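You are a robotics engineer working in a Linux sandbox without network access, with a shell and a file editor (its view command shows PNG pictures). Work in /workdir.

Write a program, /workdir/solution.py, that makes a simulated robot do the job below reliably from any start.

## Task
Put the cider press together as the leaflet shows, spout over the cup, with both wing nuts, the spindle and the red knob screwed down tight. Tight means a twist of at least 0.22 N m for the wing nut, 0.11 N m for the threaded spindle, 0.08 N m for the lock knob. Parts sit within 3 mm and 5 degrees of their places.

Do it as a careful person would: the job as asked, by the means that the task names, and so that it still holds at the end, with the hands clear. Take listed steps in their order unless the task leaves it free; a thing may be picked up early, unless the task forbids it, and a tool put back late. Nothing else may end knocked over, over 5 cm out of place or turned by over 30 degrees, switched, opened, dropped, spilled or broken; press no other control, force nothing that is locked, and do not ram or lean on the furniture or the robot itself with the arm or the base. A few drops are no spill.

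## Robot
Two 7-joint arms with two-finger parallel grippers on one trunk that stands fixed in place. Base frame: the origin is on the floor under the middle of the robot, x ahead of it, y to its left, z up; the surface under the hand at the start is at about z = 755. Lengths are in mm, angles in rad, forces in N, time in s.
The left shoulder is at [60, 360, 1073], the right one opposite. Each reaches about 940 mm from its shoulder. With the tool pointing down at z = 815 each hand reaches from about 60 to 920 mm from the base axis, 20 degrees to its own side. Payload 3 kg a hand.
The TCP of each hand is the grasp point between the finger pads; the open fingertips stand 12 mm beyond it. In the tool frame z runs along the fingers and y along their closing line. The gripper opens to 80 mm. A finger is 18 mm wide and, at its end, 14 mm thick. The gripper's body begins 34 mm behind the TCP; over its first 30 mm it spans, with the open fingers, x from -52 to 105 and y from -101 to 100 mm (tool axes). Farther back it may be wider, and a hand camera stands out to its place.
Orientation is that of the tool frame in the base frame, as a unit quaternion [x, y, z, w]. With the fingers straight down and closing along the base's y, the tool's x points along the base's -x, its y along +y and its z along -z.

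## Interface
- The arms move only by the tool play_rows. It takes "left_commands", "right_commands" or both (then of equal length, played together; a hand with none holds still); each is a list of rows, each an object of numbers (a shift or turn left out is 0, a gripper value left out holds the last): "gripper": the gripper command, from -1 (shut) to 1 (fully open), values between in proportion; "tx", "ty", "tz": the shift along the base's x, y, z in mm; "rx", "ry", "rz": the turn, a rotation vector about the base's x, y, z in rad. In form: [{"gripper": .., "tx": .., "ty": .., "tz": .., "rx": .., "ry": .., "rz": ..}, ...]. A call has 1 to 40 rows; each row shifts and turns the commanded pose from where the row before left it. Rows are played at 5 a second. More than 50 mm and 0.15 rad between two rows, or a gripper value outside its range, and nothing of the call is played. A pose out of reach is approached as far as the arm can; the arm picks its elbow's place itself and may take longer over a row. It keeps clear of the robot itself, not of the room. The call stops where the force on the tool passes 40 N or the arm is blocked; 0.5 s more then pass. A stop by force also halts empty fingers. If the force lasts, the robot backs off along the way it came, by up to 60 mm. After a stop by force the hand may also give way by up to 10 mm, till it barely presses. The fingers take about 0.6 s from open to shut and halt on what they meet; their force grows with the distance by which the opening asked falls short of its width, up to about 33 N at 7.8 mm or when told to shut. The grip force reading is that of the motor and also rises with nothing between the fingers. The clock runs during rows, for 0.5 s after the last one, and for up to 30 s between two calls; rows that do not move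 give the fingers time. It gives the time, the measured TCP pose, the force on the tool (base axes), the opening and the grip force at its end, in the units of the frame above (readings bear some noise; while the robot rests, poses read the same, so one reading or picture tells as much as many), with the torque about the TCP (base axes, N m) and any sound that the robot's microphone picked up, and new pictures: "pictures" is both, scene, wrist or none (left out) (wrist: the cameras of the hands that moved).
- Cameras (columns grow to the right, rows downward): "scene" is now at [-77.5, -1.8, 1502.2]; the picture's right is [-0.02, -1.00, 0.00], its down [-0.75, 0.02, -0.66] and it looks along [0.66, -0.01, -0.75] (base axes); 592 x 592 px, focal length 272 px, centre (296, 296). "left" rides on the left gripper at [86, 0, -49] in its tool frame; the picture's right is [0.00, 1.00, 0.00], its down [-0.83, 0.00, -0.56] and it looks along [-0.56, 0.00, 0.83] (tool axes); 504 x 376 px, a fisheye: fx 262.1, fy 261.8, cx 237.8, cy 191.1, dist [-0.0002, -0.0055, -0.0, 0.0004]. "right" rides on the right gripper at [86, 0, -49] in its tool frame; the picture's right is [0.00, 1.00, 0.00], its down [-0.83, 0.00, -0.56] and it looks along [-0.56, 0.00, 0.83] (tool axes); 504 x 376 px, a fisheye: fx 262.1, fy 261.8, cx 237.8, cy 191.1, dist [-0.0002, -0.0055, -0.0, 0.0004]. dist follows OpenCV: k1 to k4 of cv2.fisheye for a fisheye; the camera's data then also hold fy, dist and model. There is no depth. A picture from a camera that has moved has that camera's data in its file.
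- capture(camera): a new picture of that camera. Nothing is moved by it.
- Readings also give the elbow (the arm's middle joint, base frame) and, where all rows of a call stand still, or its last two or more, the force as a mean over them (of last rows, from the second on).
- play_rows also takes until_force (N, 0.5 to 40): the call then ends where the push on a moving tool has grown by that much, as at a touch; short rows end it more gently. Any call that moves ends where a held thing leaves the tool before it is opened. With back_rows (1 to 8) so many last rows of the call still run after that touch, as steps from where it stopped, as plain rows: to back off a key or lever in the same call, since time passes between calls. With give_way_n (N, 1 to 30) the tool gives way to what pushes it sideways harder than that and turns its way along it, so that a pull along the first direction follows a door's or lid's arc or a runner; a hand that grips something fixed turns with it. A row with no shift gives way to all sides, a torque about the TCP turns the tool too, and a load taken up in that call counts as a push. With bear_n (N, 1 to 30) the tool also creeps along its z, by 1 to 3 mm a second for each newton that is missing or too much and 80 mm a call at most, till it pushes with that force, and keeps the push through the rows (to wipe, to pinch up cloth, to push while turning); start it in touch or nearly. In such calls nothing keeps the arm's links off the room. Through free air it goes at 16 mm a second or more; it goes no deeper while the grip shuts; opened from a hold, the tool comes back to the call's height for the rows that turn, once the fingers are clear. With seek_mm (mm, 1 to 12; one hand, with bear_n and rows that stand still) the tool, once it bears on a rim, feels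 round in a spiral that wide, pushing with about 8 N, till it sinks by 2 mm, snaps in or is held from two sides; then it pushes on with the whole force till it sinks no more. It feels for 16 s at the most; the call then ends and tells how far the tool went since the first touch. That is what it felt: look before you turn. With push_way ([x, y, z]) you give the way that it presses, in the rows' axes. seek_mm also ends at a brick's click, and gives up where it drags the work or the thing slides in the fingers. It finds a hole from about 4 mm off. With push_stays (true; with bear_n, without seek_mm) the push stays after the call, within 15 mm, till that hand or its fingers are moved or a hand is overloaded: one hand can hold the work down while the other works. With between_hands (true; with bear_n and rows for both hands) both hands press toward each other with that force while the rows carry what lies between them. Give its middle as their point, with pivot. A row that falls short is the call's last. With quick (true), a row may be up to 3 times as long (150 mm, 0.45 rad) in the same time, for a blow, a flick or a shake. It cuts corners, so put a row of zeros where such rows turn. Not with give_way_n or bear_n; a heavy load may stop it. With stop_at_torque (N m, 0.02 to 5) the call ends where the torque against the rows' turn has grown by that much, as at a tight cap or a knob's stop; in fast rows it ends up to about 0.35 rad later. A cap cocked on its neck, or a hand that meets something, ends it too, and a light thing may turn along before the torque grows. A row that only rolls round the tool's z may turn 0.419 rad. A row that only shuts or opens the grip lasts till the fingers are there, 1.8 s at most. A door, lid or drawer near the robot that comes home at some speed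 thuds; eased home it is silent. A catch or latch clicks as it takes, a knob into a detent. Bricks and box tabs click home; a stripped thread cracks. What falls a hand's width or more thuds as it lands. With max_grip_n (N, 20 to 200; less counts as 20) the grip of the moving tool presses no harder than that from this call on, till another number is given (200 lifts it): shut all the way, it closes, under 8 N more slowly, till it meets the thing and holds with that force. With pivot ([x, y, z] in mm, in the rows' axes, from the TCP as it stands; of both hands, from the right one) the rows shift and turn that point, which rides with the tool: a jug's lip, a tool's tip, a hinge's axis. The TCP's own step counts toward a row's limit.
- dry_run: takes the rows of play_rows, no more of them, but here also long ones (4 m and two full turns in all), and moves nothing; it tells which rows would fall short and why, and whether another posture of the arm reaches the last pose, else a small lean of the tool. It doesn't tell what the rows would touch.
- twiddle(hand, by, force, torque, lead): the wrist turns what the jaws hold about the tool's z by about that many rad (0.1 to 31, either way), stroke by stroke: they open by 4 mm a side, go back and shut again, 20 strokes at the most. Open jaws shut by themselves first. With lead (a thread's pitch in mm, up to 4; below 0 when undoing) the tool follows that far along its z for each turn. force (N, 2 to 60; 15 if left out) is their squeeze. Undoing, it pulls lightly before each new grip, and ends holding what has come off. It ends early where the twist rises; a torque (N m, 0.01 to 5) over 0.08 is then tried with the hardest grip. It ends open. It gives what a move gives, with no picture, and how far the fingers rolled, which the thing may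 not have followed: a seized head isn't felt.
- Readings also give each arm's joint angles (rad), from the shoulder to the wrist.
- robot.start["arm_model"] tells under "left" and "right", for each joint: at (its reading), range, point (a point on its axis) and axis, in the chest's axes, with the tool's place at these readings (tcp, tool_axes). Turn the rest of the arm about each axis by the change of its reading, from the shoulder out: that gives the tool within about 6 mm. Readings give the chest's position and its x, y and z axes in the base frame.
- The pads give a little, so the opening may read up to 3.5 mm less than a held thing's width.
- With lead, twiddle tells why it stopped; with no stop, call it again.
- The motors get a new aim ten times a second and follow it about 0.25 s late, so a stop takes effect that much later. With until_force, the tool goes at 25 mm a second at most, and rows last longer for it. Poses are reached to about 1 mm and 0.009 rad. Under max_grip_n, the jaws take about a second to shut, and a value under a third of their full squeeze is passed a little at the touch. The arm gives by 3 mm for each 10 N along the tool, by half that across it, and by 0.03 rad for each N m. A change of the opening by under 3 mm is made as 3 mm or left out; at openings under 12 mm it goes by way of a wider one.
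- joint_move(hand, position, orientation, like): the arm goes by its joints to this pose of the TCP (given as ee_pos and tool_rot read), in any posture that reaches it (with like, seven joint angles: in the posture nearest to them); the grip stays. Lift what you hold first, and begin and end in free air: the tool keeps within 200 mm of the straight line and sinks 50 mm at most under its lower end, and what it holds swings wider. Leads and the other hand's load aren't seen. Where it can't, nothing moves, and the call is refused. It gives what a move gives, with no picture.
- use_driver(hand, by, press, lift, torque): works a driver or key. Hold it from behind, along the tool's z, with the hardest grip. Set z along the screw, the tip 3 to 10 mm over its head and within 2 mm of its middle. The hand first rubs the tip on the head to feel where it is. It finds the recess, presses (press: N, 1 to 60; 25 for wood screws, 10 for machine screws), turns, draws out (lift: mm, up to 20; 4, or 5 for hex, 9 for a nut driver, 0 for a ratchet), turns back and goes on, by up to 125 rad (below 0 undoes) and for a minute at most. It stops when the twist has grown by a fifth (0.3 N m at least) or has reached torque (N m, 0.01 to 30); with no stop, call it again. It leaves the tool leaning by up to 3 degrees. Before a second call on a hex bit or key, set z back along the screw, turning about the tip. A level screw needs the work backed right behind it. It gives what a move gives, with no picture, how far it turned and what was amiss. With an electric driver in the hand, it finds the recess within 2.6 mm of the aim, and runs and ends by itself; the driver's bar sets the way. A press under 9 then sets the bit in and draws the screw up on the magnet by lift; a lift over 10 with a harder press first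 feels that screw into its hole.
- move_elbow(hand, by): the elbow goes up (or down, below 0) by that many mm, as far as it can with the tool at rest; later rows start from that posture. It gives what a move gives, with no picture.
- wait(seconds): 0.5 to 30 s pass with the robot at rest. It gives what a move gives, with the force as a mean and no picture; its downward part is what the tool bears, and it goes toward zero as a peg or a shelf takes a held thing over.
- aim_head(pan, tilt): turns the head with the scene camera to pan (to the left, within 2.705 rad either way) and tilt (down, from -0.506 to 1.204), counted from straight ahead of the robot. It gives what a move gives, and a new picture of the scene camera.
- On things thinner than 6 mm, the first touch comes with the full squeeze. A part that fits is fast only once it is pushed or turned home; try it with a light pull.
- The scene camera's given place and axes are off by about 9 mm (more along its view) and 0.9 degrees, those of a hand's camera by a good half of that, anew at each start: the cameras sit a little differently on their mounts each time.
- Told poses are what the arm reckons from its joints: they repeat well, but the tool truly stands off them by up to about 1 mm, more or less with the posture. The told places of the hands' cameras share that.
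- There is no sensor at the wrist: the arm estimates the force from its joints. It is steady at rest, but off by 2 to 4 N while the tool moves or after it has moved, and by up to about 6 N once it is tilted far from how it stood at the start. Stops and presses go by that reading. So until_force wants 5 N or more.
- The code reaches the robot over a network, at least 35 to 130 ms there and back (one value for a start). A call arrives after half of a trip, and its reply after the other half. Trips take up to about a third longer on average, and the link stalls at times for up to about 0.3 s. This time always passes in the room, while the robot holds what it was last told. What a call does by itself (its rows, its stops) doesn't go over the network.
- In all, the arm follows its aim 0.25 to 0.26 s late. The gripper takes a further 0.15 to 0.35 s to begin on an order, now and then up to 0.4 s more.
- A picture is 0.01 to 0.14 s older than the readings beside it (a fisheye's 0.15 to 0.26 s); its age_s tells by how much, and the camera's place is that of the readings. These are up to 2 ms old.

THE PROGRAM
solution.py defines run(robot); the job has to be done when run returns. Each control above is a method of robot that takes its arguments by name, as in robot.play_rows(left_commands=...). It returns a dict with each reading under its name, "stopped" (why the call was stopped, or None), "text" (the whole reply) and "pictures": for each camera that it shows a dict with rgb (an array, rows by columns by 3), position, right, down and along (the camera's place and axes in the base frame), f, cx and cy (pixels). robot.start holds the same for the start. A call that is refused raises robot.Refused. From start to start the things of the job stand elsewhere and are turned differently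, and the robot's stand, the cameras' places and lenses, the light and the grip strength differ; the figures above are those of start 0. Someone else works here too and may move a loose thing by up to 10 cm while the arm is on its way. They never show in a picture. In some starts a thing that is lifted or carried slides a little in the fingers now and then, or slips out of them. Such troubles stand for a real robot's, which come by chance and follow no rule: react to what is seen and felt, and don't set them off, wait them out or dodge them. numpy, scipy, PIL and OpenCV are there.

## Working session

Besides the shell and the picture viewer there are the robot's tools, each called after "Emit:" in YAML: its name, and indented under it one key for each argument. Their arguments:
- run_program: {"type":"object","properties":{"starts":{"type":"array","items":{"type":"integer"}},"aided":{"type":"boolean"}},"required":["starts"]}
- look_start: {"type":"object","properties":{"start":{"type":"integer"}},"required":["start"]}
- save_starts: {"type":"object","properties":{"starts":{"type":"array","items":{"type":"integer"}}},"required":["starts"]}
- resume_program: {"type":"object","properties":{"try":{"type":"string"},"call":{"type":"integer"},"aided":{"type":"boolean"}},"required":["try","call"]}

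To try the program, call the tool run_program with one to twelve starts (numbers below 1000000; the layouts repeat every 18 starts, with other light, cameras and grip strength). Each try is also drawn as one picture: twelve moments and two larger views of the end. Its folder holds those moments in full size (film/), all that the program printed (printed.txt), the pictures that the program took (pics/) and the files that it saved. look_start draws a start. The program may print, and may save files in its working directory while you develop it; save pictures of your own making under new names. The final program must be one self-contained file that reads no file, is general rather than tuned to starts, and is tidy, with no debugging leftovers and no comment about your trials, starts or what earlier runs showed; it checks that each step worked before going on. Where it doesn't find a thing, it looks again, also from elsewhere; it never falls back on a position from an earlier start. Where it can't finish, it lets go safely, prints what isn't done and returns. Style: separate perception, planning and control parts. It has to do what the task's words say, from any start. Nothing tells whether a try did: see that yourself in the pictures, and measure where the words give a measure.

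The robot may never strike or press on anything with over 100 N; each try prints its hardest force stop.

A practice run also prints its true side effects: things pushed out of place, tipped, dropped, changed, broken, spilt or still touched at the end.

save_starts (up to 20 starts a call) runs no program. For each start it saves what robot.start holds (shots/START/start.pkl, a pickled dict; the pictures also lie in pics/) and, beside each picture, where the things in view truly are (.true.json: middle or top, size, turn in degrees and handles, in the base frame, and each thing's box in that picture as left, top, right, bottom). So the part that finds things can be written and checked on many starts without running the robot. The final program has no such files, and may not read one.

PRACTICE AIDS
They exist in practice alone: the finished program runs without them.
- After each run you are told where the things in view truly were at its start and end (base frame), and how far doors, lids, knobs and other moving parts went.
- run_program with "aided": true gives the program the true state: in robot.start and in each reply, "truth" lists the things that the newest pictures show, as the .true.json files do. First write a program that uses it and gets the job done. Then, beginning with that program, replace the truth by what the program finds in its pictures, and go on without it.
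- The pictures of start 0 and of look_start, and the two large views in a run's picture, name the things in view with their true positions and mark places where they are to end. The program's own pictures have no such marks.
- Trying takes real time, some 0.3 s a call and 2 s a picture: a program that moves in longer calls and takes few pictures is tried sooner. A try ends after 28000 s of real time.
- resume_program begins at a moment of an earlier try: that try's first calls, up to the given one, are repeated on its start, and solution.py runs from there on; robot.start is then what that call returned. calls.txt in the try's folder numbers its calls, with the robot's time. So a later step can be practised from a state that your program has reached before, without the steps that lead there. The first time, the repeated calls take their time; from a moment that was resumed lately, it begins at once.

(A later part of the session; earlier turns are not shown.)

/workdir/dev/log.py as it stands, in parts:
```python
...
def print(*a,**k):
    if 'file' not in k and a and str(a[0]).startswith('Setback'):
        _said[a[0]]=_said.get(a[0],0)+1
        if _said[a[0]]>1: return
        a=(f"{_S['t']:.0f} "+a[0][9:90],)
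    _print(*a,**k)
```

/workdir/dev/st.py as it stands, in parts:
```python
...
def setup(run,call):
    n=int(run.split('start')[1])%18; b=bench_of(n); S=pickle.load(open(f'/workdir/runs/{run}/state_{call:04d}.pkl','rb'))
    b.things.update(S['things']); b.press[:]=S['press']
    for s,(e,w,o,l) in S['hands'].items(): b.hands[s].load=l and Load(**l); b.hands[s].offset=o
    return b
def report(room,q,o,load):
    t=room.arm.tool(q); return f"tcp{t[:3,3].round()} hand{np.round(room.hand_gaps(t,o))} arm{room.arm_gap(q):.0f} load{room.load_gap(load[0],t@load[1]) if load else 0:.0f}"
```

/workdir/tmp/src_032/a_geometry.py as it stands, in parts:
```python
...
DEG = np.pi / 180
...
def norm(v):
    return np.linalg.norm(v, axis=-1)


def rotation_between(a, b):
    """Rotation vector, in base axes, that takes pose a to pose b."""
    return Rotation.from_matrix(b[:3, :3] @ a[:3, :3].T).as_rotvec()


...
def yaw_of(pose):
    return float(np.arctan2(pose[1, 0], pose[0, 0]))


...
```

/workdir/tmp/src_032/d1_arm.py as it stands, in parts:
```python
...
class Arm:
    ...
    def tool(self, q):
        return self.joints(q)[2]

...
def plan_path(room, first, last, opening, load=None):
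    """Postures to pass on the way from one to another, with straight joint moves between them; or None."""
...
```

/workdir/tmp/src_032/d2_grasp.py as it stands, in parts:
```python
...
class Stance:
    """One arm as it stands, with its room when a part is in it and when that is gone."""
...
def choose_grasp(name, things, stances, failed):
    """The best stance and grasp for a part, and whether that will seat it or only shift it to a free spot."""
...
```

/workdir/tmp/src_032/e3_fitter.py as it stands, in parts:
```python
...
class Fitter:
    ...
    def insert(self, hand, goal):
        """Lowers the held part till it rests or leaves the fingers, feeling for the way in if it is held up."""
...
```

```bash
cd /workdir; cat dev/log.py; cat dev/ov.sh dev/lg.sh dev/build.sh dev/st.py; ls runs
```

```text
# ---------------- dev logging
import pickle, time, traceback, copy
np.set_printoptions(precision=1,suppress=True,linewidth=200)
_L=open('log.txt','w'); _S=dict(n=0,pic=0,t=0.0,truth={},link=None,bench=None); _SEEN=[]
def _log(*a): print(f"{_S['t']:6.1f}",*a,file=_L,flush=True)
_call=Link.call
def _logged(self,control,**a):
    _S['n']+=1; _S['link']=self
    _S.setdefault('t0',time.time()); _S.setdefault('n0',_S['n'])
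    if time.time()-_S['t0']>globals().get('REAL',3300) or _S['n']-_S['n0']>1600: raise RuntimeError('watchdog')
    try: r=_call(self,control,**a)
    except Setback as e: _log(f"  #{_S['n']} REFUSED {control} {e}"); _S['n']-=1; raise
    R=self.readings; _S['t']=R['time_s']
    if r.get('truth'): _S['truth']=r['truth']
    if control=='capture': return r
    if control!='wait':
        skip=('_ee_pos','_tool_rot','_wrist','_opening','_finger','_joint angles','_elbow','chest','head pan','time_s','joints allow')
        extra=[l for l in r['text'].split('\n') if l.strip() and not any(s in l.split(':')[0] for s in skip)]
        h=a.get('hand') or ('left' if 'left_commands' in a else 'right')
        o={k:v for k,v in a.items() if k in('until_force','seek_mm','stop_at_torque','bear_n','give_way_n')}
        rows=a.get(h+'_commands') or []; tot=np.array([sum(x.get(k,0) for x in rows) for k in('tx','ty','tz')]); rot=np.array([sum(x.get(k,0) for x in rows) for k in('rx','ry','rz')])/DEG
        _log(f"  #{_S['n']} {control[:4]} {h[0]}",*([tot] if tot.any() else []),*(['R',rot] if abs(rot).max()>.5 else []),*o,f"-> {np.array(R[h+'_ee_pos'])} F{np.array(R[h+'_wrist_force'])} Tz{R[h+'_wrist_torque'][2]} o{R[h+'_opening']} q7={R[h+'_joint angles'][6]:.2f}",*([f"Q{R[h+'_joint angles']}"] if control=='joint_move' else []),*[e[:150] for e in extra])
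    return r
Link.call=_logged
_look=Hand.look
def _look2(self):
    p=_look(self); p.n=_S['pic']; _S['pic']+=1; d=self.link.readings['pictures'][self.side]
    pickle.dump(dict(pic=d,side=self.side,opening=p.opening,truth=_S['truth'],call=_S['n'],t=_S['t']),open(f'snap_{p.n:03d}.pkl','wb')); return p
Hand.look=_look2
_TN={'cup':'juice cup','beam':'cross beam','frame':'press frame'}
def _err(name,pose):
    k=kind_of(name); c=carry(pose,SHAPES[k].middle); ts=[t for t in _S['truth'] or [] if _TN.get(k,k) in t['name']]
    if not ts: return ''
    t=min(ts,key=lambda t:norm(t['centre']-c)); return f"err{c-t['centre']} tilt{t['tilt']}"
def _wrap(fn,label,parse):
    def w(*a,**k):
        t0=time.process_time(); name,pics,things=parse(a); before=dict(things); m=fn(*a,**k)
        _SEEN.append(dict(label=label,name=name,pics=[p.n for p in pics],pose=m and m.pose,things=before,mounts=[(p.mount.error,p.mount.white) for p in pics],t=_S['t'],args=[x for x in a if isinstance(x,(np.ndarray,tuple))],members=list(_S['bench'].press)))
        pickle.dump(_SEEN,open('seen.pkl','wb'))
        _log(f"[{len(_SEEN)-1}] {label} {name} p{[p.n for p in pics]}",'NONE' if m is None else f"{carry(m.pose,shape_of(name).middle)} y{yaw_of(m.pose)/DEG:.1f} t{tilt_of(m.pose)/DEG:.1f} c{m.colour:.1f} e{m.edges:.2f} s{m.seen:.1f} {_err(name,m.pose)}",f'{time.process_time()-t0:.1f}s')
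        return m
    return w
find_part=_wrap(find_part,'find',lambda a:a[:3]); track=_wrap(track,'track',lambda a:a[:3])
track_press=_wrap(track_press,'press',lambda a:('frame',a[0],a[1])); find_held=_wrap(find_held,'held',lambda a:(a[0],[a[1]],a[2]))
_cg=choose_grasp
def choose_grasp(name,things,stances,failed):
    t0=time.process_time(); c=_cg(name,things,stances,failed)
    _log('GRASP',name,c and f"{c[0].side} seat={c[2]} cost{c[1].cost:.1f} {np.round(c[1].style,1)} w{c[1].width:.1f} o{c[1].opening:.1f} out{np.round(c[1].way_out).tolist()}",f'{time.process_time()-t0:.1f}s')
    pickle.dump((name,dict(things),{s.side:s.posture for s in stances}),open(f"plan_{name.replace(' ','')}.pkl",'wb')); return c
def _step(cls,name):
    fn=getattr(cls,name)
    def w(self,*a,**k):
        arg=[x if isinstance(x,str) else (x.load.name if x.load else x.side) for x in a if isinstance(x,(str,Hand))]
        if name in('fetch','seat','screw','lay_down','draw_frame','recover'):
            b=self.bench; pickle.dump(dict(things=dict(b.things),press=list(b.press),hands={s:(h.mount.error,h.mount.white,h.offset,h.load and dict(h.load.__dict__)) for s,h in b.hands.items()}),open(f"state_{_S['n']:04d}.pkl",'wb'))
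        _log('==',name,*arg,f"(call {_S['n']})")
        try: r=fn(self,*a,**k)
        except Setback as e:
            if not hasattr(e,'told'): e.told=1; _log('SETBACK',e)
            raise
        if name in('misfit',): _log('   misfit %.1f mm %.1f deg'%(r[0],r[1]/DEG))
        if name=='aim': _log('   aim',(r-a[0].pose)[:3,3],rotation_between(a[0].pose,r)/DEG,'held',a[0].load.held[:3,3],a[0].load.held[:3,2]*100)
        return r
    setattr(cls,name,w)
for _n in('drag','fetch','seat','screw','lay_down','draw_frame','recover','aim','insert','tighten_winged','tighten_round','peek'): _step(Fitter,_n)
for _n in('survey','misfit'): _step(Scout,_n)
_binit=Bench.__init__
def _binit2(self,robot): _binit(self,robot); _S['bench']=self
Bench.__init__=_binit2
_run=run
def run(robot):
    t0=time.time()
    try: _run(robot)
    except Exception: print(traceback.format_exc()[-350:]); _log(traceback.format_exc())
    print('sim %.0f real %.0f cpu %.0f'%(_S['t'],time.time()-t0,time.process_time()))
_said={}
_print=print
def print(*a,**k):
    if 'file' not in k and a and str(a[0]).startswith('Setback'):
        _said[a[0]]=_said.get(a[0],0)+1
        if _said[a[0]]>1: return
        a=(f"{_S['t']:.0f} "+a[0][9:90],)
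    _print(*a,**k)
#!/bin/sh
# ov.sh run: one line overview
grep -E "== (drag|fetch|seat|screw|lay_down|draw_frame|recover)|   misfit|SETB|GRASP" /workdir/runs/$1/log.txt | sed -e 's/(call \([0-9]*\))/#\1/; s/== //; s/  */ /g; s/\.[0-9] / /; s/.*misfit/m/; s/.*GRASP [a-z]*\( [12]\)\?/G/; s/ out\[\[0.0, 0.0, [0-9.]*\]\]//; s/ [0-9.]*s$//; s/ seat=True//; s/ deg//; s/ mm//' | tr '\n' '|'; echo
#!/bin/sh
# lg.sh run from to [maxlines]: compact log excerpt between two times
awk -v a=$2 -v b=$3 '$1>=a && $1<=b' /workdir/runs/$1/log.txt | grep -v "== aim\|== misfit\|== insert" | sed -e 's/left_mean force.*//; s/right_mean force.*//; s/stopped in row [0-9]* ([a-z]* hand): the force on the tool cha.*/TOUCH/; s/  */ /g; s/\[ /[/g; s/ \]/]/g; s/ [0-9.]*s$//; s/ q7=[-0-9.]*//' | cut -c1-${5:-190} | head -${4:-80}
#!/bin/sh
cd /workdir; cat src/*.py "$@" > solution.py; python3 -m py_compile solution.py
import sys; sys.path.insert(0,'/workdir/dev')
from p4 import *
def setup(run,call):
    n=int(run.split('start')[1])%18; b=bench_of(n); S=pickle.load(open(f'/workdir/runs/{run}/state_{call:04d}.pkl','rb'))
    b.things.update(S['things']); b.press[:]=S['press']
    for s,(e,w,o,l) in S['hands'].items(): b.hands[s].load=l and Load(**l); b.hands[s].offset=o
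    return b
def report(room,q,o,load):
    t=room.arm.tool(q); return f"tcp{t[:3,3].round()} hand{np.round(room.hand_gaps(t,o))} arm{room.arm_gap(q):.0f} load{room.load_gap(load[0],t@load[1]) if load else 0:.0f}"
002_start1
003_start0
005_start5
006_start11
007_start11
008_start11
009_start11
010_start11
011_start11
012_start11
013_start11
014_start11
015_start11
016_start11
017_start11
018_start11
019_start11
020_start11
021_start11
022_start0
022_start10
022_start14
023_start1
023_start12
023_start13
023_start15
023_start16
023_start17
023_start2
023_start4
023_start5
023_start6
023_start7
023_start8
024_start11
024_start15
024_start5
025_start11
026_start11
027_start13
027_start16
028_start11
029_start11
030_start11
031_start0
031_start1
031_start10
031_start13
031_start14
031_start16
031_start17
031_start2
031_start3
031_start4
031_start6
031_start9
032_start0
032_start12
032_start14
032_start15
032_start16
032_start17
032_start3
032_start4
032_start5
032_start6
032_start7
032_start8
033_start7
```

```bash
cd /workdir; sh dev/ov.sh 032_start0; echo; sh dev/ov.sh 032_start3; echo; ls runs/033_start7; cat runs/033_start7/printed.txt | head -20
```

```text
 51 fetch cup #26|G left cost4.3 [-10 1 0] w50.0 o65.0| 114 seat cup #47|m 0.8 0.2| 131 fetch strainer #63|G left cost4.6 [-20 1 0] w55.4 o70.4| 164 seat strainer #83|m 1.0 1.1| 181 fetch pan #96|G left cost4.8 [ 0 0 -20] w4.2 o22.5| 210 seat pan #116|m 0.9 0.7| 226 fetch cage #129|G left cost3.3 [0 0 0] w8.5 o26.5| 252 seat cage #148|m 0.6 0.4| 271 fetch disc #166|G left cost6.3 [-20 1 0] w25.7 o40.6| 302 seat disc #185|m 0.4 0.5| 319 fetch beam #200|G right cost3.7 [0 1 0] w35.8 o50.8| 348 seat beam #220|m 0.6 0.2| 368 fetch nut 1 #236|G left seat=False cost7.1 [3.6 0. 0. 0. ] w12.8 o23.8| 415 lay_down nut 1 #259|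 426 fetch nut 1 #264|G left cost7.1 [90 0 0] w40.1 o51.5| 454 seat nut 1 #286|m 0.5 0.4| 469 screw nut 1 #298|m 0.8 0.3| 587 fetch nut 2 #368|G right seat=False cost5.1 [6.4 0. 0. 0. ] w12.8 o23.8| 622 lay_down nut 2 #388| 633 fetch nut 2 #394|G left seat=False cost11.2 [ 1.8 -3.2 30. 0. ] w17.8 o28.8| 774 SETBACK a move was stopped: stopped (left hand): the force on the tool passed its limit at 40 N (the readings are from after the stop); the commanded pose is now the measured one| 774 recover #479| 777 fetch nut 2 #482|G right seat=False cost11.3 [ 5.1 13.9 45. 0. ] w13.7 o24.7| 801 SETBACK the fingers missed the nut 2| 801 recover #499| 803 fetch nut 2 #501|G left seat=False cost11.6 [ 1. -8.5 30. 0. ] w16.0 o27.0| 835 lay_down nut 2 #522| 848 fetch nut 2 #528|G left cost9.4 [-100 1 0] w40.4 o51.5| 885 seat nut 2 #551| 892 SETBACK a move was stopped: stopped (left hand): the arm was blocked (hand on something outside); the commanded pose is now the measured one| 892 recover #553| 894 seat nut 2 #555|m 0.9 0.1| 911 screw nut 2 #570|m 0.3 0.4|1033 fetch spindle #644|G left cost9.2 [-80 1 0] w26.2 o41.0|1059 SETBACK joint_move was refused: it found no way there; nothing moved|1059 recover #656|1060 fetch spindle #657|G left cost11.5 [-60 1 0] w26.2 o41.0|1096 seat spindle #680|m 0.7 0.5|1120 screw spindle #696|m 1.7 0.8|1234 fetch wheel #757|G right cost5.1 [0 1 0] w60.8 o70.6|1260 seat wheel #777|m 0.2 0.4|1277 fetch knob #792|G right cost5.0 [20 0 0] w29.9 o44.8|1311 seat knob #814|1311 SETBACK the right arm has no free path|1311 recover #814|1311 seat knob #814|1311 SETBACK the right arm has no free path|1311 recover #814|1311 seat knob #814|1311 SETBACK the right arm has no free path|1311 recover #814|1311 lay_down knob #814|1311 SETBACK the right arm has no free path|1311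 recover #814|1311 lay_down knob #814|1343 fetch knob #821|G left cost3.0 [-10 1 0] w29.9 o44.8|1374 seat knob #842|m 1.1 0.3|1387 screw knob #854|m 1.0 0.5|

 48 fetch cup #26|G left cost3.3 [0 1 0] w50.0 o65.0| 104 seat cup #45|m 0.6 0.7| 118 fetch strainer #60|G left cost2.7 [0 1 0] w55.4 o70.4| 143 seat strainer #79|m 1.3 1.0| 157 fetch pan #93|G left cost4.7 [ 0 1 -153] w3.9 o22.5| 183 seat pan #112|m 1.2 0.6| 205 fetch cage #129|G left cost3.2 [0 1 0] w8.7 o26.5| 228 seat cage #148|m 0.3 0.2| 242 fetch disc #160|G left cost4.0 [0 1 0] w25.7 o40.6| 267 seat disc #179|m 0.9 0.2| 284 fetch beam #194|G right cost5.2 [-10 1 0] w35.8 o50.8| 314 seat beam #213|m 0.5 0.9| 336 fetch nut 1 #232|G None| 346 drag nut 1 #239| 346 SETBACK the nut 1 cannot be grasped as it lies| 346 recover #239| 373 fetch nut 1 #240|G None| 379 drag nut 1 #246| 379 SETBACK the nut 1 cannot be grasped as it lies| 379 recover #246| 409 fetch nut 1 #247|G None| 417 drag nut 1 #253| 417 SETBACK the nut 1 cannot be grasped as it lies| 417 recover #253| 442 fetch nut 1 #254|G None| 451 drag nut 1 #260| 451 SETBACK the nut 1 cannot be grasped as it lies| 451 recover #260| 477 fetch nut 1 #261|G None| 484 drag nut 1 #267| 484 SETBACK the nut 1 cannot be grasped as it lies| 484 recover #267| 511 fetch nut 1 #268|G None| 520 drag nut 1 #274| 520 SETBACK the nut 1 cannot be grasped as it lies| 520 recover #274| 548 fetch nut 1 #275|G right seat=False cost10.9 [ 5.3 -19.2 0. 0. ] w11.2 o22.2| 574 lay_down nut 1 #294| 581 fetch nut 1 #299|G left cost8.1 [-90 1 0] w39.8 o51.5| 610 seat nut 1 #320|m 0.6 0.1| 626 screw nut 1 #335|m 1.1 0.2| 743 fetch nut 2 #405|G right cost12.8 [-110 1 0] w39.8 o51.5| 783 seat nut 2 #429|m 0.6 0.2| 802 screw nut 2 #443|m 1.1 0.1| 920 fetch spindle #513|G right seat=False cost9.1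 [ 4.3 20. 15. 0. ] w10.5 o21.5| 958 lay_down spindle #534| 972 fetch spindle #540|G left cost8.8 [-100 1 0] w26.2 o41.0|1000 seat spindle #560|1011 SETBACK the press is not where it was|1011 recover #565|1033 seat spindle #575|1046 SETBACK the press is not where it was|1046 recover #579|1067 seat spindle #589|1082 SETBACK the press is not where it was|1082 recover #593|1104 lay_down spindle #603|1119 fetch spindle #608|G left cost5.1 [-70 1 0] w26.2 o41.0|1143 seat spindle #626|m 0.4 0.7|1159 screw spindle #638|m 0.5 0.2|1268 fetch wheel #699|G right cost5.3 [10 0 0] w60.7 o70.6|1309 seat wheel #719|m 0.4 1.4|1324 fetch knob #731|G right cost3.2 [-10 1 0] w29.9 o44.8|1349 seat knob #750|m 0.7 0.4|1365 screw knob #762|m 1.6 0.2|

calls.txt
film
film.png
pics
printed.txt
solution.py
6.2 None [ 0.43  0.36 -0.02  2.23  0.01  0.55  1.05] [561.64 138.73 849.87] 89, 1.264, -0.38]
right_elbow: [-60.1, -334.9, 1376.0]
chest position: [-0.0, -0.2, 1072.8]
chest axes: [[1.0, -0.0001, -0.0001], [0.0001, 1.0, 0.0], [0.0001, 0.0, 1.0]]
head pan, tilt: [0.089, 0.845]
9.3 None [ 1.15  0.62 -0.21  1.71 -1.76  1.24 -0.76] [ 601.84 -141.07 1024.27] 89, 1.264, -0.38]
right_elbow: [-60.1, -334.9, 1376.0]
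chest position: [-0.1, -0.2, 1072.8]
chest axes: [[1.0, -0.0001, 0.0], [0.0001, 1.0, 0.0001], [0.0, -0.0001, 1.0]]
head pan, tilt: [0.089, 0.845]
```

```bash
cd /workdir; for s in 0 3 4 5 8 12 14 15 16 17; do echo "== $s"; awk '/== tighten/{f=1} /== misfit/{if(f){print prev3; print prev2; print prev1}; f=0} f&&/#[0-9]+ play/{ if ($0 ~ / R /) {prev3=prev2; prev2=prev1; prev1=$0} }' runs/032_start$s/log.txt | sed -e 's/.*R \[/R[/; s/->.*Tz/Tz/; s/ q7.*//; s/  */ /g; s/stop_at_torque//' | tr '\n' '|'; echo; done; cat runs/032_start4/printed.txt; ls runs/032_start4 | grep -v "snap_\|state_\|plan_"
```

```text
== 0
R[ 0. 0. -4.] Tz0.37 o15.3|R[ 0. 0. -4.] Tz0.5 o15.6|R[ 0. 0. -4.] Tz0.79 o16.1|R[ 0. 0. -4.] Tz0.1 o15.6|R[ 0. 0. -4.] Tz0.45 o16.1|R[ 0. 0. -4.] Tz0.72 o16.4|R[ 0. 0. -262.7]  Tz0.06 o24.7|R[ 0. 0. 262.8] Tz0.02 o35.9|R[ 0. 0. -263.5]  Tz-0.04 o25.5|R[ 0. 0. -263.8]  Tz0.06 o28.6|R[ 0. 0. 19.] Tz-0.1 o39.5|R[ 0. 0. -263.7]  Tz0.06 o28.6|
== 3
R[ 0. 0. -4.] Tz0.3 o15.3|R[ 0. 0. -4.] Tz0.28 o15.7|R[ 0. 0. -4.] Tz0.67 o16.0|R[ 0. 0. -4.] Tz0.33 o15.5|R[ 0. 0. -4.] Tz0.48 o15.8|R[ 0. 0. -4.] Tz1.0 o16.4|R[ 0. 0. -254.7]  Tz0.0 o24.8|R[ 0. 0. 251.9] Tz-0.14 o35.8|R[ 0. 0. -252.1]  Tz0.05 o25.0|R[ 0. 0. -254.4]  Tz0.22 o28.8|R[ 0. 0. 106.5] Tz0.08 o39.8|R[ 0. 0. -259.8]  Tz0.02 o29.0|
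== 4
R[ 0. 0. -4.] Tz0.35 o15.3|R[ 0. 0. -4.] Tz0.29 o15.6|R[ 0. 0. -4.] Tz0.99 o16.3|R[ 0. 0. -4.] Tz0.33 o15.3|R[ 0. 0. -4.] Tz0.29 o15.6|R[ 0. 0. -4.] Tz0.66 o16.0|R[ 0. 0. -250.8]  Tz0.03 o25.5|R[ 0. 0. 89.7] Tz0.14 o36.4|R[ 0. 0. -258.6]  Tz0.22 o25.2|R[ 0. 0. -251.9]  Tz0.09 o28.9|R[ 0. 0. 115.7] Tz0.09 o39.8|R[ 0. 0. -258.2]  Tz0.11 o28.6|
== 5
R[ 0. 0. -4.] Tz0.47 o15.6|R[ 0. 0. -4.] Tz0.52 o15.6|R[ 0. 0. -4.] Tz0.67 o15.8|R[ 0. 0. -171.]  Tz0.31 o15.5|R[ 0. 0. -4.] Tz0.56 o15.8|R[ 0. 0. -4.] Tz1.04 o16.2|R[ 0. 0. -252.6]  Tz0.4 o24.8|R[ 0. 0. 252.6] Tz0.07 o35.9|R[ 0. 0. -252.3]  Tz0.33 o24.8|R[ 0. 0. -254.8]  Tz-0.08 o28.2|R[ 0. 0. 73.9] Tz0.11 o40.1|R[ 0. 0. -260.8]  Tz0.21 o28.4|
== 8
R[ 0. 0. -172.5]  Tz0.32 o15.3|R[ 0. 0. -4.] Tz0.33 o15.6|R[ 0. 0. -4.] Tz0.46 o15.6|R[ 0. 0. -4.] Tz0.5 o15.3|R[ 0. 0. -4.] Tz0.61 o15.6|R[ 0. 0. -4.] Tz1.23 o16.3|R[ 0. 0. -250.6]  Tz-0.17 o25.2|R[ 0. 0. 234.5] Tz-0.2 o36.4|R[ 0. 0. -251.6]  Tz0.02 o25.2|R[ 0. 0. -252.5]  Tz0.06 o28.9|R[ 0. 0. 94.4] Tz-0.03 o40.1|R[ 0. 0. -258.9]  Tz-0.21 o28.2|
== 12
R[ 0. 0. -171.1]  Tz0.16 o15.4|R[ 0. 0. -4.] Tz0.33 o15.7|R[ 0. 0. -4.] Tz0.77 o16.2|R[ 0. 0. -4.] Tz0.05 o15.5|R[ 0. 0. -4.] Tz0.49 o16.1|R[ 0. 0. -4.] Tz0.94 o16.7|R[ 0. 0. -252.]  Tz0.38 o25.5|R[ 0. 0. 251.5] Tz0.09 o36.4|R[ 0. 0. -252.3]  Tz0.39 o25.5|R[ 0. 0. -253.5]  Tz0.31 o29.3|R[ 0. 0. 253.4] Tz-0.02 o40.0|R[ 0. 0. -252.9]  Tz0.16 o29.0|
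== 14
R[ 0. 0. 172.7] Tz0.08 o50.3|R[ 0. 0. -172.6]  Tz0.54 o16.6|R[ 0. 0. -4.] Tz0.62 o16.6|R[ 0. 0. -171.1]  Tz0.18 o15.7|R[ 0. 0. -4.] Tz0.18 o16.1|R[ 0. 0. -4.] Tz0.73 o16.7|R[ 0. 0. -251.8]  Tz0.17 o25.7|R[ 0. 0. 252.3] Tz0.1 o35.8|R[ 0. 0. -253.1]  Tz0.24 o25.7|R[ 0. 0. -251.9]  Tz0.34 o28.7|R[ 0. 0. 252.2] Tz0.12 o39.6|R[ 0. 0. -252.1]  Tz0.36 o28.6|
== 15
R[ 0. 0. -172.2]  Tz0.28 o15.0|R[ 0. 0. -4.] Tz0.49 o15.0|R[ 0. 0. -4.] Tz0.64 o15.0|R[ 0. 0. -4.] Tz0.57 o15.0|R[ 0. 0. -4.] Tz0.59 o15.7|R[ 0. 0. -4.] Tz1.04 o16.1|R[ 0. 0. -250.3]  Tz0.21 o25.2|R[ 0. 0. 58.2] Tz-0.08 o36.4|R[ 0. 0. -260.4]  Tz0.12 o25.2|R[ 0. 0. -251.7]  Tz0.06 o28.3|R[ 0. 0. 112.5] Tz-0.16 o40.2|R[ 0. 0. -257.9]  Tz0.12 o28.3|
== 16
R[ 0. 0. -4.] Tz0.28 o15.8|R[ 0. 0. -4.] Tz0.55 o16.5|R[ 0. 0. -4.] Tz1.05 o17.6|R[ 0. 0. -170.3]  Tz-0.02 o15.6|R[ 0. 0. -4.] Tz-0.04 o16.1|R[ 0. 0. -4.] Tz0.6 o16.5|R[ 0. 0. -251.6]  Tz0.46 o25.7|R[ 0. 0. 251.5] Tz-0.03 o35.6|R[ 0. 0. -251.7]  Tz0.2 o25.7|R[ 0. 0. -253.2]  Tz0.43 o28.6|R[ 0. 0. 253.1] Tz0.04 o40.5|R[ 0. 0. -252.9]  Tz0.42 o28.6|
== 17
R[ 0. 0. -4.] Tz0.14 o15.5|R[ 0. 0. -4.] Tz0.21 o15.8|R[ 0. 0. -4.] Tz0.59 o16.3|R[ 0. 0. -4.] Tz0.1 o15.5|R[ 0. 0. -4.] Tz0.31 o16.0|R[ 0. 0. -4.] Tz0.92 o16.7|R[ 0. 0. -255.4]  Tz-0.01 o25.3|R[ 0. 0. 255.] Tz-0.07 o36.2|R[ 0. 0. -255.1]  Tz-0.02 o25.3|R[ 0. 0. -251.9]  Tz0.11 o29.1|R[ 0. 0. 212.9] Tz0.29 o40.0|R[ 0. 0. -253.5]  Tz0.31 o29.1|
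227 the cage has moved.
The press is put together.
sim 1160 real 2165 cpu 162
calls.txt
film
film.png
log.txt
pics
printed.txt
seen.pkl
solution.py
```

```bash
cd /workdir; cat tmp/x1.py; grep -il "crack" runs/032_*/log.txt; grep -hE "sound|thud|click" runs/032_*/log.txt | cut -c1-200 | head; python3 - <<'E'
import re,glob,numpy as np
for f in sorted(glob.glob('runs/032_*/log.txt')):
    last={}; n=0; extra=0; T=0; pt=0
    for l in open(f):
        m=re.search(r'^\s*([\d.]+)\s+#\d+ join (\w).*Q\[([^\]]*)\]',l)
        if m:
            q=np.array(m.group(3).split(),float); h=m.group(2); n+=1
            if h in last: extra+=int(abs(q[4]-last[h][4])/0.35)
            last[h]=q
    print(f,n,extra)
E
```

```text
def run(robot):
    np.set_printoptions(precision=2,suppress=True,linewidth=200)
    b=Bench(robot); h=b.hands['left']
    q0=np.array([0.436,0.356,-0.019,2.232,0.009,0.552,1.044]); q1=np.array([1.16,0.62,-0.22,1.71,-1.75,1.23,-0.76])
    r=b.hands['right']; r.swing(r.parking)
    h.grip(39)
    for q in (q0,q1):
        s=h.swing(q); R=b.link.readings; print(R['time_s'],s,h.posture,h.pose[:3,3],R['text'][-200:])
 686.0   #426 join l -> [ 477.9  171.5 1045.4] F[-1.9  1.2 -2.6] Tz-0.03 o50.2 q7=-0.48 Q[0.321, -0.234, 0.157, 2.4, -0.18, 0.986, -0.476] heard: thud
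 327.7   #225 join l -> [ 582.5  164.7 1073.2] F[-2.3 -2.2  2.1] Tz-0.14 o0.0 q7=-1.99 Q[0.119, 0.03, 0.236, 2.03, -0.007, 1.079, -1.988] heard: thud stopped (left hand): the held thing left the tool;
 545.2   #366 join l -> [ 663.2  355.9 1151.4] F[-2.6 -2.9  0. ] Tz-0.1 o0.0 q7=-1.19 Q[0.408, 0.213, -0.176, 1.71, -0.805, 1.492, -1.185] heard: thud stops so far: 2, the hardest at 40 N stopped (lef
 586.6   #394 join l -> [ 721.3  129.2 1109.1] F[-2.5  0.2  0.3] Tz-0.18 o2.5 q7=-2.02 Q[0.585, 0.473, 0.01, 1.559, -1.227, 1.41, -2.021] heard: thud, thud stops so far: 2, the hardest at 40 N stopped
 824.6   #552 play r -> [ 700.4 -120.2 1002.5] F[ 0.3  0.  -0.5] Tz-0.19 o0.0 q7=-1.71 left_mean force: [-1.1, -0.34, -1.44] right_mean force: [-0.55, 0.06, 0.95] heard: thud stops so far: 2, the hardTraceback (most recent call last):
  File "<stdin>", line 7, in <module>
ValueError: could not convert string to float: '-0.297,'
```

```bash
cd /workdir; sh dev/lg.sh 032_start0 630 800 60 230; echo; sh dev/lg.sh 032_start0 1305 1345 30 230
```

```text
 630.8 #392 play r [-0.6 0.1 -35.8] until_force -> [319. 115.3 780.2] F[0. -1.6 3.3] Tz0.01 o12.2 TOUCH
 632.0 #393 play r -> [319.3 115.3 780.5] F[1.1 -1. 3.5] Tz-0.01 o24.2 
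 633.2 #394 play r [-2.8 0.1 54.9] -> [316.1 114.9 834.9] F[0.3 -1.5 0.9] Tz-0.06 o24.2
 633.2 == fetch nut 2 (call 394)
 635.3 #395 join r -> [273.5 34.8 1045.3] F[-0.4 -1.7 3.8] Tz-0.04 o24.2 Q[0.789, -0.291, 0.291, 2.452, 0.04, 0.942, 0.173]
 638.0 #396 join r -> [379. -521.3 1130.1] F[0. -0.6 1.7] Tz-0.06 o24.2 Q[-0.298, -0.644, -0.141, 2.519, -0.086, 1.262, -0.387]
 640.2 #397 join l -> [310.7 129.3 871.6] F[-0.8 2.4 -1.5] Tz0.01 o50.2 Q[0.527, -0.183, 0.248, 2.915, 0.108, 0.405, -0.377]
 644.5 #400 join l -> [305.8 113.6 871.2] F[-1.1 -0.2 -1.7] Tz-0.09 o50.2 Q[0.471, -0.166, 0.353, 2.89, 0.14, 0.408, 1.216]
 645.7 [125] find nut 2 p[82, 83] NONE
 649.7 #403 join l -> [310.8 122.3 1011.] F[-2.6 -0.5 -1.3] Tz-0.05 o50.2 Q[0.522, -0.316, 0.192, 2.522, 0.127, 1.312, 0.11]
 654.2 #406 join l -> [363.2 200.3 991.9] F[-1.5 0.2 -1.4] Tz0.0 o50.2 Q[0.426, -0.534, 0.065, 2.813, 0.04, 0.864, -1.639]
 655.3 [126] find nut 2 p[84, 85] NONE
 658.9 #409 join l -> [388.5 215.7 982.4] F[-0.8 0. -1.6] Tz0.05 o50.2 Q[0.41, -0.456, 0.005, 2.784, 0.003, 0.812, -2.208]
 664.1 #412 join l -> [301.1 172.1 1002.3] F[-1.5 -2. -3.4] Tz-0.09 o50.2 Q[0.431, -0.428, 0.199, 2.644, 0.117, 1.307, 0.024]
 665.2 [127] find nut 2 p[86, 87] NONE
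 668.8 #415 join l -> [303.3 -15.6 1002.] F[-3.2 0.8 -2.8] Tz-0.08 o50.2 Q[0.702, 0.01, 0.302, 2.197, -0.023, 1.319, -0.033]
 673.1 #418 join l -> [329.9 -59.4 1045.4] F[-1.4 1. -0.5] Tz0.04 o50.2 Q[0.688, -0.01, 0.316, 2.115, -0.014, 1.229, -1.611]
 675.9 #419 join l -> [353.6 -102.6 982.3] F[-1.7 0.4 -2.5] Tz0.07 o50.2 Q[0.642, 0.115, 0.368, 2.176, -0.052, 0.86, -3.15]
 677.0 [128] find nut 2 p[88, 89] NONE
 680.6 #422 join l -> [451. 10.7 1087.8] F[-0.3 0.7 -2.2] Tz-0.06 o50.2 Q[0.536, -0.075, 0.251, 2.114, -0.199, 1.124, -2.269]
 682.7 #423 join l -> [529.9 175.4 1002.3] F[-1. -0.8 0.] Tz0.11 o50.2 Q[0.346, -0.04, 0.129, 2.323, -0.487, 0.897, -1.304]
 686.0 #426 join l -> [477.9 171.5 1045.4] F[-1.9 1.2 -2.6] Tz-0.03 o50.2 Q[0.321, -0.234, 0.157, 2.4, -0.18, 0.986, -0.476] heard: thud
 688.1 #427 join l -> [432.6 169. 982.4] F[-1.5 1.3 -0.2] Tz0.16 o50.2 Q[0.309, -0.264, 0.168, 2.606, 0.058, 0.794, 0.431]
 689.2 [129] find nut 2 p[90, 91] NONE
 693.3 #430 join l -> [299.8 359.2 1002.] F[-0.5 -0.8 -2.2] Tz0.0 o50.2 Q[-0.003, -0.658, 0.007, 2.824, 0.005, 1.361, -0.005]
 699.0 #433 join l -> [388.2 405.7 982.9] F[-1.5 0.2 -1.] Tz0.06 o50.2 Q[0.105, -0.574, -0.267, 2.855, -0.188, 0.857, -2.613]
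 700.1 [130] find nut 2 p[92, 93] NONE
 704.2 #436 join l -> [573.6 61.8 982.8] F[-1. 1.5 -2.8] Tz-0.01 o50.2 Q[0.386, 0.234, 0.147, 2.004, -0.04, 0.908, -1.539]
 709.0 #439 join l -> [607.7 -67.2 1045.7] F[-0.1 1.5 -2.7] Tz0.07 o50.2 Q[0.424, 0.496, 0.304, 1.463, -0.159, 1.204, -2.911]
 710.0 #440 join l -> [608.5 -68. 983.8] F[0.4 1.6 -1.4] Tz0.0 o50.2 Q[0.417, 0.552, 0.304, 1.541, -0.176, 1.075, -2.901]
 711.1 [131] find nut 2 p[94, 95] NONE
 714.2 #443 join l -> [537.6 -12.3 1045.5] F[0.1 1.5 -1.6] Tz0.06 o50.2 Q[0.333, 0.204, 0.349, 1.887, -0.077, 1.059, -2.948]
 717.9 #444 join l -> [523.3 365.1 1002.5] F[-1.2 -0.8 -2.1] Tz-0.11 o50.2 Q[0.112, -0.04, -0.01, 2.281, -0.342, 1.155, -0.764]
 722.8 #447 join l -> [479.5 277.8 983.1] F[0.5 2.4 -1.7] Tz0.11 o50.2 Q[0.066, -0.234, 0.127, 2.574, 0.044, 0.803, 1.206]
 723.9 [132] find nut 2 p[96, 97] NONE
 727.5 #450 join l -> [380.6 520.6 1130.] F[-0.3 0.1 0.1] Tz0.0 o50.2 Q[-0.297, -0.637, -0.141, 2.513, -0.087, 1.265, -0.384]
 729.4 #451 join r -> [300.6 -215.9 1001.9] F[1.5 -1.2 1.9] Tz-0.01 o24.2 Q[0.384, -0.517, 0.152, 2.717, 0.066, 1.316, -0.054]
 733.4 #454 join r -> [351.8 -213. 1045.7] F[-2.5 -0.8 0.] Tz-0.02 o24.2 Q[0.419, -0.552, 0.047, 2.642, 0.021, 1.237, -1.384]
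 736.0 #455 join r -> [401.1 -212.6 982.4] F[-1.9 -2.3 0.6] Tz0.03 o24.2 Q[0.468, -0.414, -0.061, 2.747, -0.037, 0.808, -2.709]
 737.1 [133] find nut 2 p[98, 99] NONE
 740.5 #458 join r -> [466.5 -252.7 1045.4] F[0.4 -1.3 0.9] Tz-0.06 o24.2 Q[0.288, -0.353, -0.03, 2.513, -0.014, 0.984, -2.087]
 742.1 #459 join r -> [526. -306.5 983.4] F[0.1 -2.3 1.3] Tz0.16 o24.2 Q[0.148, -0.113, -0.033, 2.449, -0.003, 0.805, -1.456]
 746.1 #462 join r -> [621. -212.3 982.8] F[-0.1 -2.1 1.9] Tz-0.09 o24.2 Q[0.192, 0.192, 0.068, 2.061, -0.019, 0.887, -2.871]
 747.2 [134] find nut 2 p[100, 101] NONE
 750.9 #465 join r -> [387.4 -450. 983.8] F[-1. -0.9 1.9] Tz0.02 o24.2 Q[0.012, -0.552, -0.305, 2.833, -0.211, 0.846, -2.726]
 756.6 #468 join r -> [300.1 -402.8 1003.2] F[-0.1 -2.1 0.3] Tz-0.21 o24.2 Q[-0.093, -0.653, -0.047, 2.817, -0.073, 1.356, -0.089]
 757.7 [135] find nut 2 p[102, 103] [282. -452.6 762.9] y82.9 t124.0 c1.6 e0.74 s1.0 err[-0. 0.4 0.9] tilt123
 760.9 #471 join r -> [293.6 -460.6 906.6] F[0.2 0.1 1.8] Tz0.02 o24.2 Q[-0.318, -0.377, -0.126, 2.901, -0.005, 1.0, 0.106]
 763.3 #474 join r -> [295.9 -454. 906.8] F[-0.2 -0.1 1.] Tz-0.03 o24.2 Q[-0.178, -0.394, -0.147, 2.915, -0.208, 0.995, -0.161]
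 764.4 [136] find nut 2 p[104, 105] [282.1 -452.4 762.6] y81.6 t119.0 c1.7 e0.60 s1.0 err[0.1 0.6 0.6] tilt123
 764.4 GRASP nut 2 left seat=False cost11.2 [1.8 -3.2 30. 0.] w17.8 o28.8 out[[0.0, 0.0, 85.0]]
 770.3 #477 play l -> [380.7 520.6 1130.] F[-0.8 1.9 -2.4] Tz0.02 o29.1 
 772.0 #478 join r -> [379.8 -521.4 1130.4] F[-0.6 -1.5 1.6] Tz-0.01 o24.2 Q[-0.3, -0.641, -0.138, 2.515, -0.089, 1.264, -0.384]
 774.8 #479 join l -> [512.1 -49.7 953.7] F[-0.1 3.1 -0.3] Tz0.0 o29.1 Q[0.579, 0.316, 0.236, 1.99, -0.525, 0.866, -1.71] stops so far: 1, the hardest at 40 N stopped (left hand): the force on the tool passed its limit at 40 N (th
 774.8 SETBACK a move was stopped: stopped (left hand): the force on the tool passed its limit at 40 N (the readings are from after the stop); the commanded pose is now the measured one
 774.8 == recover (call 479)
 775.6 #480 play l -> [512.3 -49.2 954.1] F[1. 1.7 -1.] Tz0.0 o29.1 
 776.6 #481 play l [-5.8 -4.1 20.8] -> [506.7 -53.3 974.8] F[-0.8 1.6 -2.8] Tz-0.12 o29.1 stops so far: 1, the hardest at 40 N
 777.7 #482 play l [-5.8 -4.1 20.8] -> [500.8 -57.9 995.8] F[0.6 2.3 -1.9] Tz0.04 o29.1 stops so far: 1, the hardest at 40 N
 777.7 == fetch nut 2 (call 482)

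1305.6 [201] track knob p[153] [391.9 -191.2 782.] y4.9 t0.1 c1.2 e0.48 s0.8 err[-0.1 0.8 -0.] tilt0
1307.6 #810 play r [10.2 -2. -28.4] until_force -> [390.5 -192.6 790.8] F[0.5 -1.8 3.3] Tz0.05 o44.5 stops so far: 2, the hardest at 40 N
1309.3 #811 play r -> [390.1 -192.8 790.6] F[0.2 -1.9 4.] Tz-0.03 o28.3 
1310.7 #812 play r [0. 0. 73.] -> [389.8 -192.6 863.1] F[-0.9 -1.7 0.6] Tz-0.06 o28.3 stops so far: 2, the hardest at 40 N
1311.8 [202] held knob p[154] [391.7 -191.5 855.5] y4.6 t1.3 c0.9 e0.56 s0.8 err[0.7 1.5 1.5] tilt0
1311.8 == seat knob (call 814)
1311.8 SETBACK the right arm has no free path
1311.8 == recover (call 814)
1311.8 == seat knob (call 814)
1311.8 SETBACK the right arm has no free path
1311.8 == recover (call 814)
1311.8 == seat knob (call 814)
1311.8 SETBACK the right arm has no free path
1311.8 == recover (call 814)
1311.8 == lay_down knob (call 814)
1311.8 SETBACK the right arm has no free path
1311.8 == recover (call 814)
1311.8 == lay_down knob (call 814)
1334.5 #815 join r -> [359. -224.4 863.2] F[-0.5 -0.6 4.] Tz-0.05 o28.3 Q[0.295, -0.152, -0.047, 2.951, -1.382, 0.143, -1.353] stops so far: 2, the hardest at 40 N
1336.5 #816 join r -> [329.8 -114.2 955.3] F[-1. -1.4 2.5] Tz0.03 o28.3 Q[0.688, -0.436, 0.113, 2.906, -0.51, 0.524, -1.744] stops so far: 2, the hardest at 40 N
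1338.1 #817 join r -> [270.8 19.4 865.6] F[-0.8 -1.7 3.1] Tz-0.02 o28.3 Q[0.827, 0.073, 0.251, 2.621, -0.789, 0.466, -1.176] stops so far: 2, the hardest at 40 N
1339.4 #818 join r -> [315.4 97.2 813.8] F[-1. -1.7 2.7] Tz-0.05 o28.3 Q[0.894, 0.401, 0.176, 2.299, -0.876, 0.49, -1.121] stops so far: 2, the hardest at 40 N
1341.4 #819 play r [-0.7 0.4 -33.9] until_force -> [313.5 98.1 791.] F[-0.7 -2.5 4.] Tz-0.02 o28.3 stops so far: 2, the hardest at 40 N TOUCH
1342.6 #820 play r -> [314.6 98.2 790.9] F[-1.9 -1.9 3.9] Tz-0.07 o44.2 
1343.8 #821 play r [-17.1 2.8 52.2] -> [297.8 100.2 843.] F[-0.9 -0.3 2.8] Tz0.01 o44.2 stops so far: 2, the hardest at 40 N
1343.8 == fetch knob (call 821)
```

```bash
cd /workdir; cat dev/p4.py | head -30; grep -E "^ *479|^ *478|^ *480" runs/032_start0/calls.txt | cut -c1-400; ls runs/032_start0/state_* | tr '\n' ' '; grep "#479" runs/032_start0/log.txt | cut -c1-600
```

```text
import sys; sys.path.insert(0,'/workdir/dev')
from lib import *
class R: pass
def bench_of(n):
    r=R(); r.start=pickle.load(open(f'/workdir/shots/{n}/start.pkl','rb')); b=Bench(r); b.unseen=0.; return b
def stances(b,name):
    return [Stance(h.side,h.parking,b.room(h),b.room(h,name)) for h in b.nearest_hands(b.things[name][:3,3])]
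if __name__=='__main__':
  for n in map(int,sys.argv[1:]):
    b=bench_of(n); T=b.things; T.update(pickle.load(open(f'/workdir/tmp/close{n}.pkl','rb'))[0]); line=[]; t0=time.time()
    T['frame']=moved(T['frame'],pull_needed([h.arm for h in b.hands.values()],T))
    for name in SEATS:
        if name in T:
          for relay in range(3):
            c=choose_grasp(name,T,stances(b,name),[])
            if c is None: line.append(f'{name}:NONE'); break
            st,g,ok=c; slant=abs(g.tool[2,1])>.1
            if not ok or g.cost>10 or slant or len(g.way_out)>1: line.append(f"{name}:{st.side[0]}{'' if ok else ' RELAY'+('any' if len(g.style)>3 else '')}{' slant'*int(slant)}{' way'*(len(g.way_out)>1)} {g.cost:.0f}")
            if ok: break
            h=b.hands[st.side]; s=best_setting(st.emptied,resting_poses(st.emptied,name,T[name],T['board'],[x.arm.shoulder for x in b.hands.values()]),g.held,g.opening,HOVER)
            T[name]=s.part; sh=shape_of(name); p=s.part; out=unit(p[:3,2]*(1,1,0)+1e-6*X); p=shift(*p[:3,3])@turn(np.cross(Z,out),resting_tilt(sh,p)-tilt_of(p))@shift(*-p[:3,3])@p
            T[name]=moved(p,(T['board'][2,3]-carry(p,sh.hull)[:,2].min())*Z)
        else: line.append(f'{name}:absent')
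        T[name]=seat_of(name,T)@shift(0,0,-SEATS[name].travel)
    print(n,'|'.join(line),'%.0fs'%(time.time()-t0),flush=True)
478 772.0 s joint_move
479 774.8 s joint_move
480 775.6 s play_rows
runs/032_start0/state_0026.pkl runs/032_start0/state_0047.pkl runs/032_start0/state_0063.pkl runs/032_start0/state_0083.pkl runs/032_start0/state_0096.pkl runs/032_start0/state_0116.pkl runs/032_start0/state_0129.pkl runs/032_start0/state_0148.pkl runs/032_start0/state_0166.pkl runs/032_start0/state_0185.pkl runs/032_start0/state_0200.pkl runs/032_start0/state_0220.pkl runs/032_start0/state_0236.pkl runs/032_start0/state_0259.pkl runs/032_start0/state_0264.pkl runs/032_start0/state_0286.pkl runs/032_start0/state_0298.pkl runs/032_start0/state_0368.pkl runs/032_start0/state_0388.pkl runs/032_start0/state_0394.pkl runs/032_start0/state_0479.pkl runs/032_start0/state_0482.pkl runs/032_start0/state_0499.pkl runs/032_start0/state_0501.pkl runs/032_start0/state_0522.pkl runs/032_start0/state_0528.pkl runs/032_start0/state_0551.pkl runs/032_start0/state_0553.pkl runs/032_start0/state_0555.pkl runs/032_start0/state_0570.pkl runs/032_start0/state_0644.pkl runs/032_start0/state_0656.pkl runs/032_start0/state_0657.pkl runs/032_start0/state_0680.pkl runs/032_start0/state_0696.pkl runs/032_start0/state_0757.pkl runs/032_start0/state_0777.pkl runs/032_start0/state_0792.pkl runs/032_start0/state_0814.pkl runs/032_start0/state_0821.pkl runs/032_start0/state_0842.pkl runs/032_start0/state_0854.pkl  774.8   #479 join l -> [512.1 -49.7 953.7] F[-0.1  3.1 -0.3] Tz0.0 o29.1 q7=-1.71 Q[0.579, 0.316, 0.236, 1.99, -0.525, 0.866, -1.71] stops so far: 1, the hardest at 40 N stopped (left hand): the force on the tool passed its limit at 40 N (the readings are from after the stop); the commanded pose is now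 the measured one
```

```bash
cd /workdir; cat > tmp/t9.py <<'E'
import sys; sys.path.insert(0,'/workdir/dev')
from st import *
np.set_printoptions(precision=2,suppress=True,linewidth=200)
b=setup('032_start0',479); T=b.things; h=b.hands['left']
print('frame',T['frame'][:3,3],yaw_of(T['frame'])/DEG)
S=[Stance(x.side,x.parking,b.room(x),b.room(x,'nut 2')) for x in b.hands.values()]
S[0].posture=np.array([-0.178, -0.394, -0.147, 2.915, -0.208, 0.995, -0.161])
c=choose_grasp('nut 2',T,S,[]); st,g,ok=c; print(st.side,g.posture,g.cost)
room=b.room(h); path=plan_path(room,h.parking,g.posture,29.1); print(np.array(path))
qs=np.array([0.579,0.316,0.236,1.99,-0.525,0.866,-1.71]); print('stop',report(room,qs,29.1,None))
a=h.parking; bb=path[0]
for s in np.linspace(0,1,21):
    q=a+s*(bb-a); print('%.2f'%s,q,report(room,q,29.1,None), '%.0f'%(norm(rotation_between(h.arm.tool(q),h.arm.tool(qs)))/DEG))
E
python3 tmp/t9.py
```

```text
frame [450.86 -21.06 767.32] -0.08916571943200488
left [ 1.05  0.99  0.29  1.41 -0.57  0.28 -2.81] 11.22860070875559
[[ 1.03  0.92  0.32  1.44 -0.55  0.32 -2.83]
 [ 1.05  0.99  0.29  1.41 -0.57  0.28 -2.81]]
stop tcp[512. -49. 954.] hand[15.  3.] arm14 load0
0.00 [-0.31 -0.64 -0.13  2.52 -0.08  1.26 -0.39] tcp[ 380.  520. 1130.] hand[60. 60.] arm347 load0 164
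0.05 [-0.24 -0.56 -0.11  2.46 -0.11  1.22 -0.51] tcp[ 417.  505. 1132.] hand[60. 60.] arm315 load0 152
0.10 [-0.17 -0.48 -0.09  2.41 -0.13  1.17 -0.63] tcp[ 455.  484. 1133.] hand[60. 60.] arm283 load0 139
0.15 [-0.11 -0.41 -0.06  2.36 -0.15  1.12 -0.75] tcp[ 492.  456. 1132.] hand[60. 60.] arm254 load0 126
0.20 [-0.04 -0.33 -0.04  2.3  -0.18  1.07 -0.87] tcp[ 526.  422. 1128.] hand[60. 60.] arm228 load0 114
0.25 [ 0.03 -0.25 -0.02  2.25 -0.2   1.03 -1.  ] tcp[ 558.  381. 1123.] hand[60. 60.] arm204 load0 101
0.30 [ 0.1  -0.17  0.    2.19 -0.22  0.98 -1.12] tcp[ 586.  335. 1116.] hand[60. 60.] arm183 load0 88
0.35 [ 0.16 -0.09  0.03  2.14 -0.25  0.93 -1.24] tcp[ 609.  284. 1107.] hand[60. 60.] arm163 load0 74
0.40 [ 0.23 -0.02  0.05  2.09 -0.27  0.89 -1.36] tcp[ 626.  228. 1095.] hand[60. 60.] arm146 load0 62
0.45 [ 0.3   0.06  0.07  2.03 -0.29  0.84 -1.48] tcp[ 636.  168. 1082.] hand[60. 60.] arm131 load0 49
0.50 [ 0.36  0.14  0.09  1.98 -0.32  0.79 -1.61] tcp[ 639.  106. 1068.] hand[60. 60.] arm119 load0 36
0.55 [ 0.43  0.22  0.12  1.92 -0.34  0.75 -1.73] tcp[ 634.   42. 1051.] hand[60. 60.] arm112 load0 25
0.60 [ 0.5   0.3   0.14  1.87 -0.37  0.7  -1.85] tcp[ 622.  -22. 1034.] hand[60. 60.] arm112 load0 17
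0.65 [ 0.56  0.37  0.16  1.82 -0.39  0.65 -1.97] tcp[ 601.  -86. 1015.] hand[60. 60.] arm124 load0 17
0.70 [ 0.63  0.45  0.18  1.76 -0.41  0.61 -2.09] tcp[ 572. -147.  995.] hand[60. 55.] arm68 load0 25
0.75 [ 0.7   0.53  0.21  1.71 -0.44  0.56 -2.22] tcp[ 537. -205.  974.] hand[60. 30.] arm45 load0 36
0.80 [ 0.76  0.61  0.23  1.65 -0.46  0.51 -2.34] tcp[ 494. -260.  953.] hand[60. 27.] arm48 load0 48
0.85 [ 0.83  0.69  0.25  1.6  -0.48  0.47 -2.46] tcp[ 445. -309.  931.] hand[60. 43.] arm40 load0 59
0.90 [ 0.9   0.77  0.27  1.55 -0.51  0.42 -2.58] tcp[ 391. -352.  910.] hand[60. 60.] arm36 load0 71
0.95 [ 0.97  0.84  0.3   1.49 -0.53  0.37 -2.7 ] tcp[ 332. -390.  887.] hand[60. 60.] arm62 load0 83
1.00 [ 1.03  0.92  0.32  1.44 -0.55  0.32 -2.83] tcp[ 270. -420.  865.] hand[60. 46.] arm62 load0 95
```

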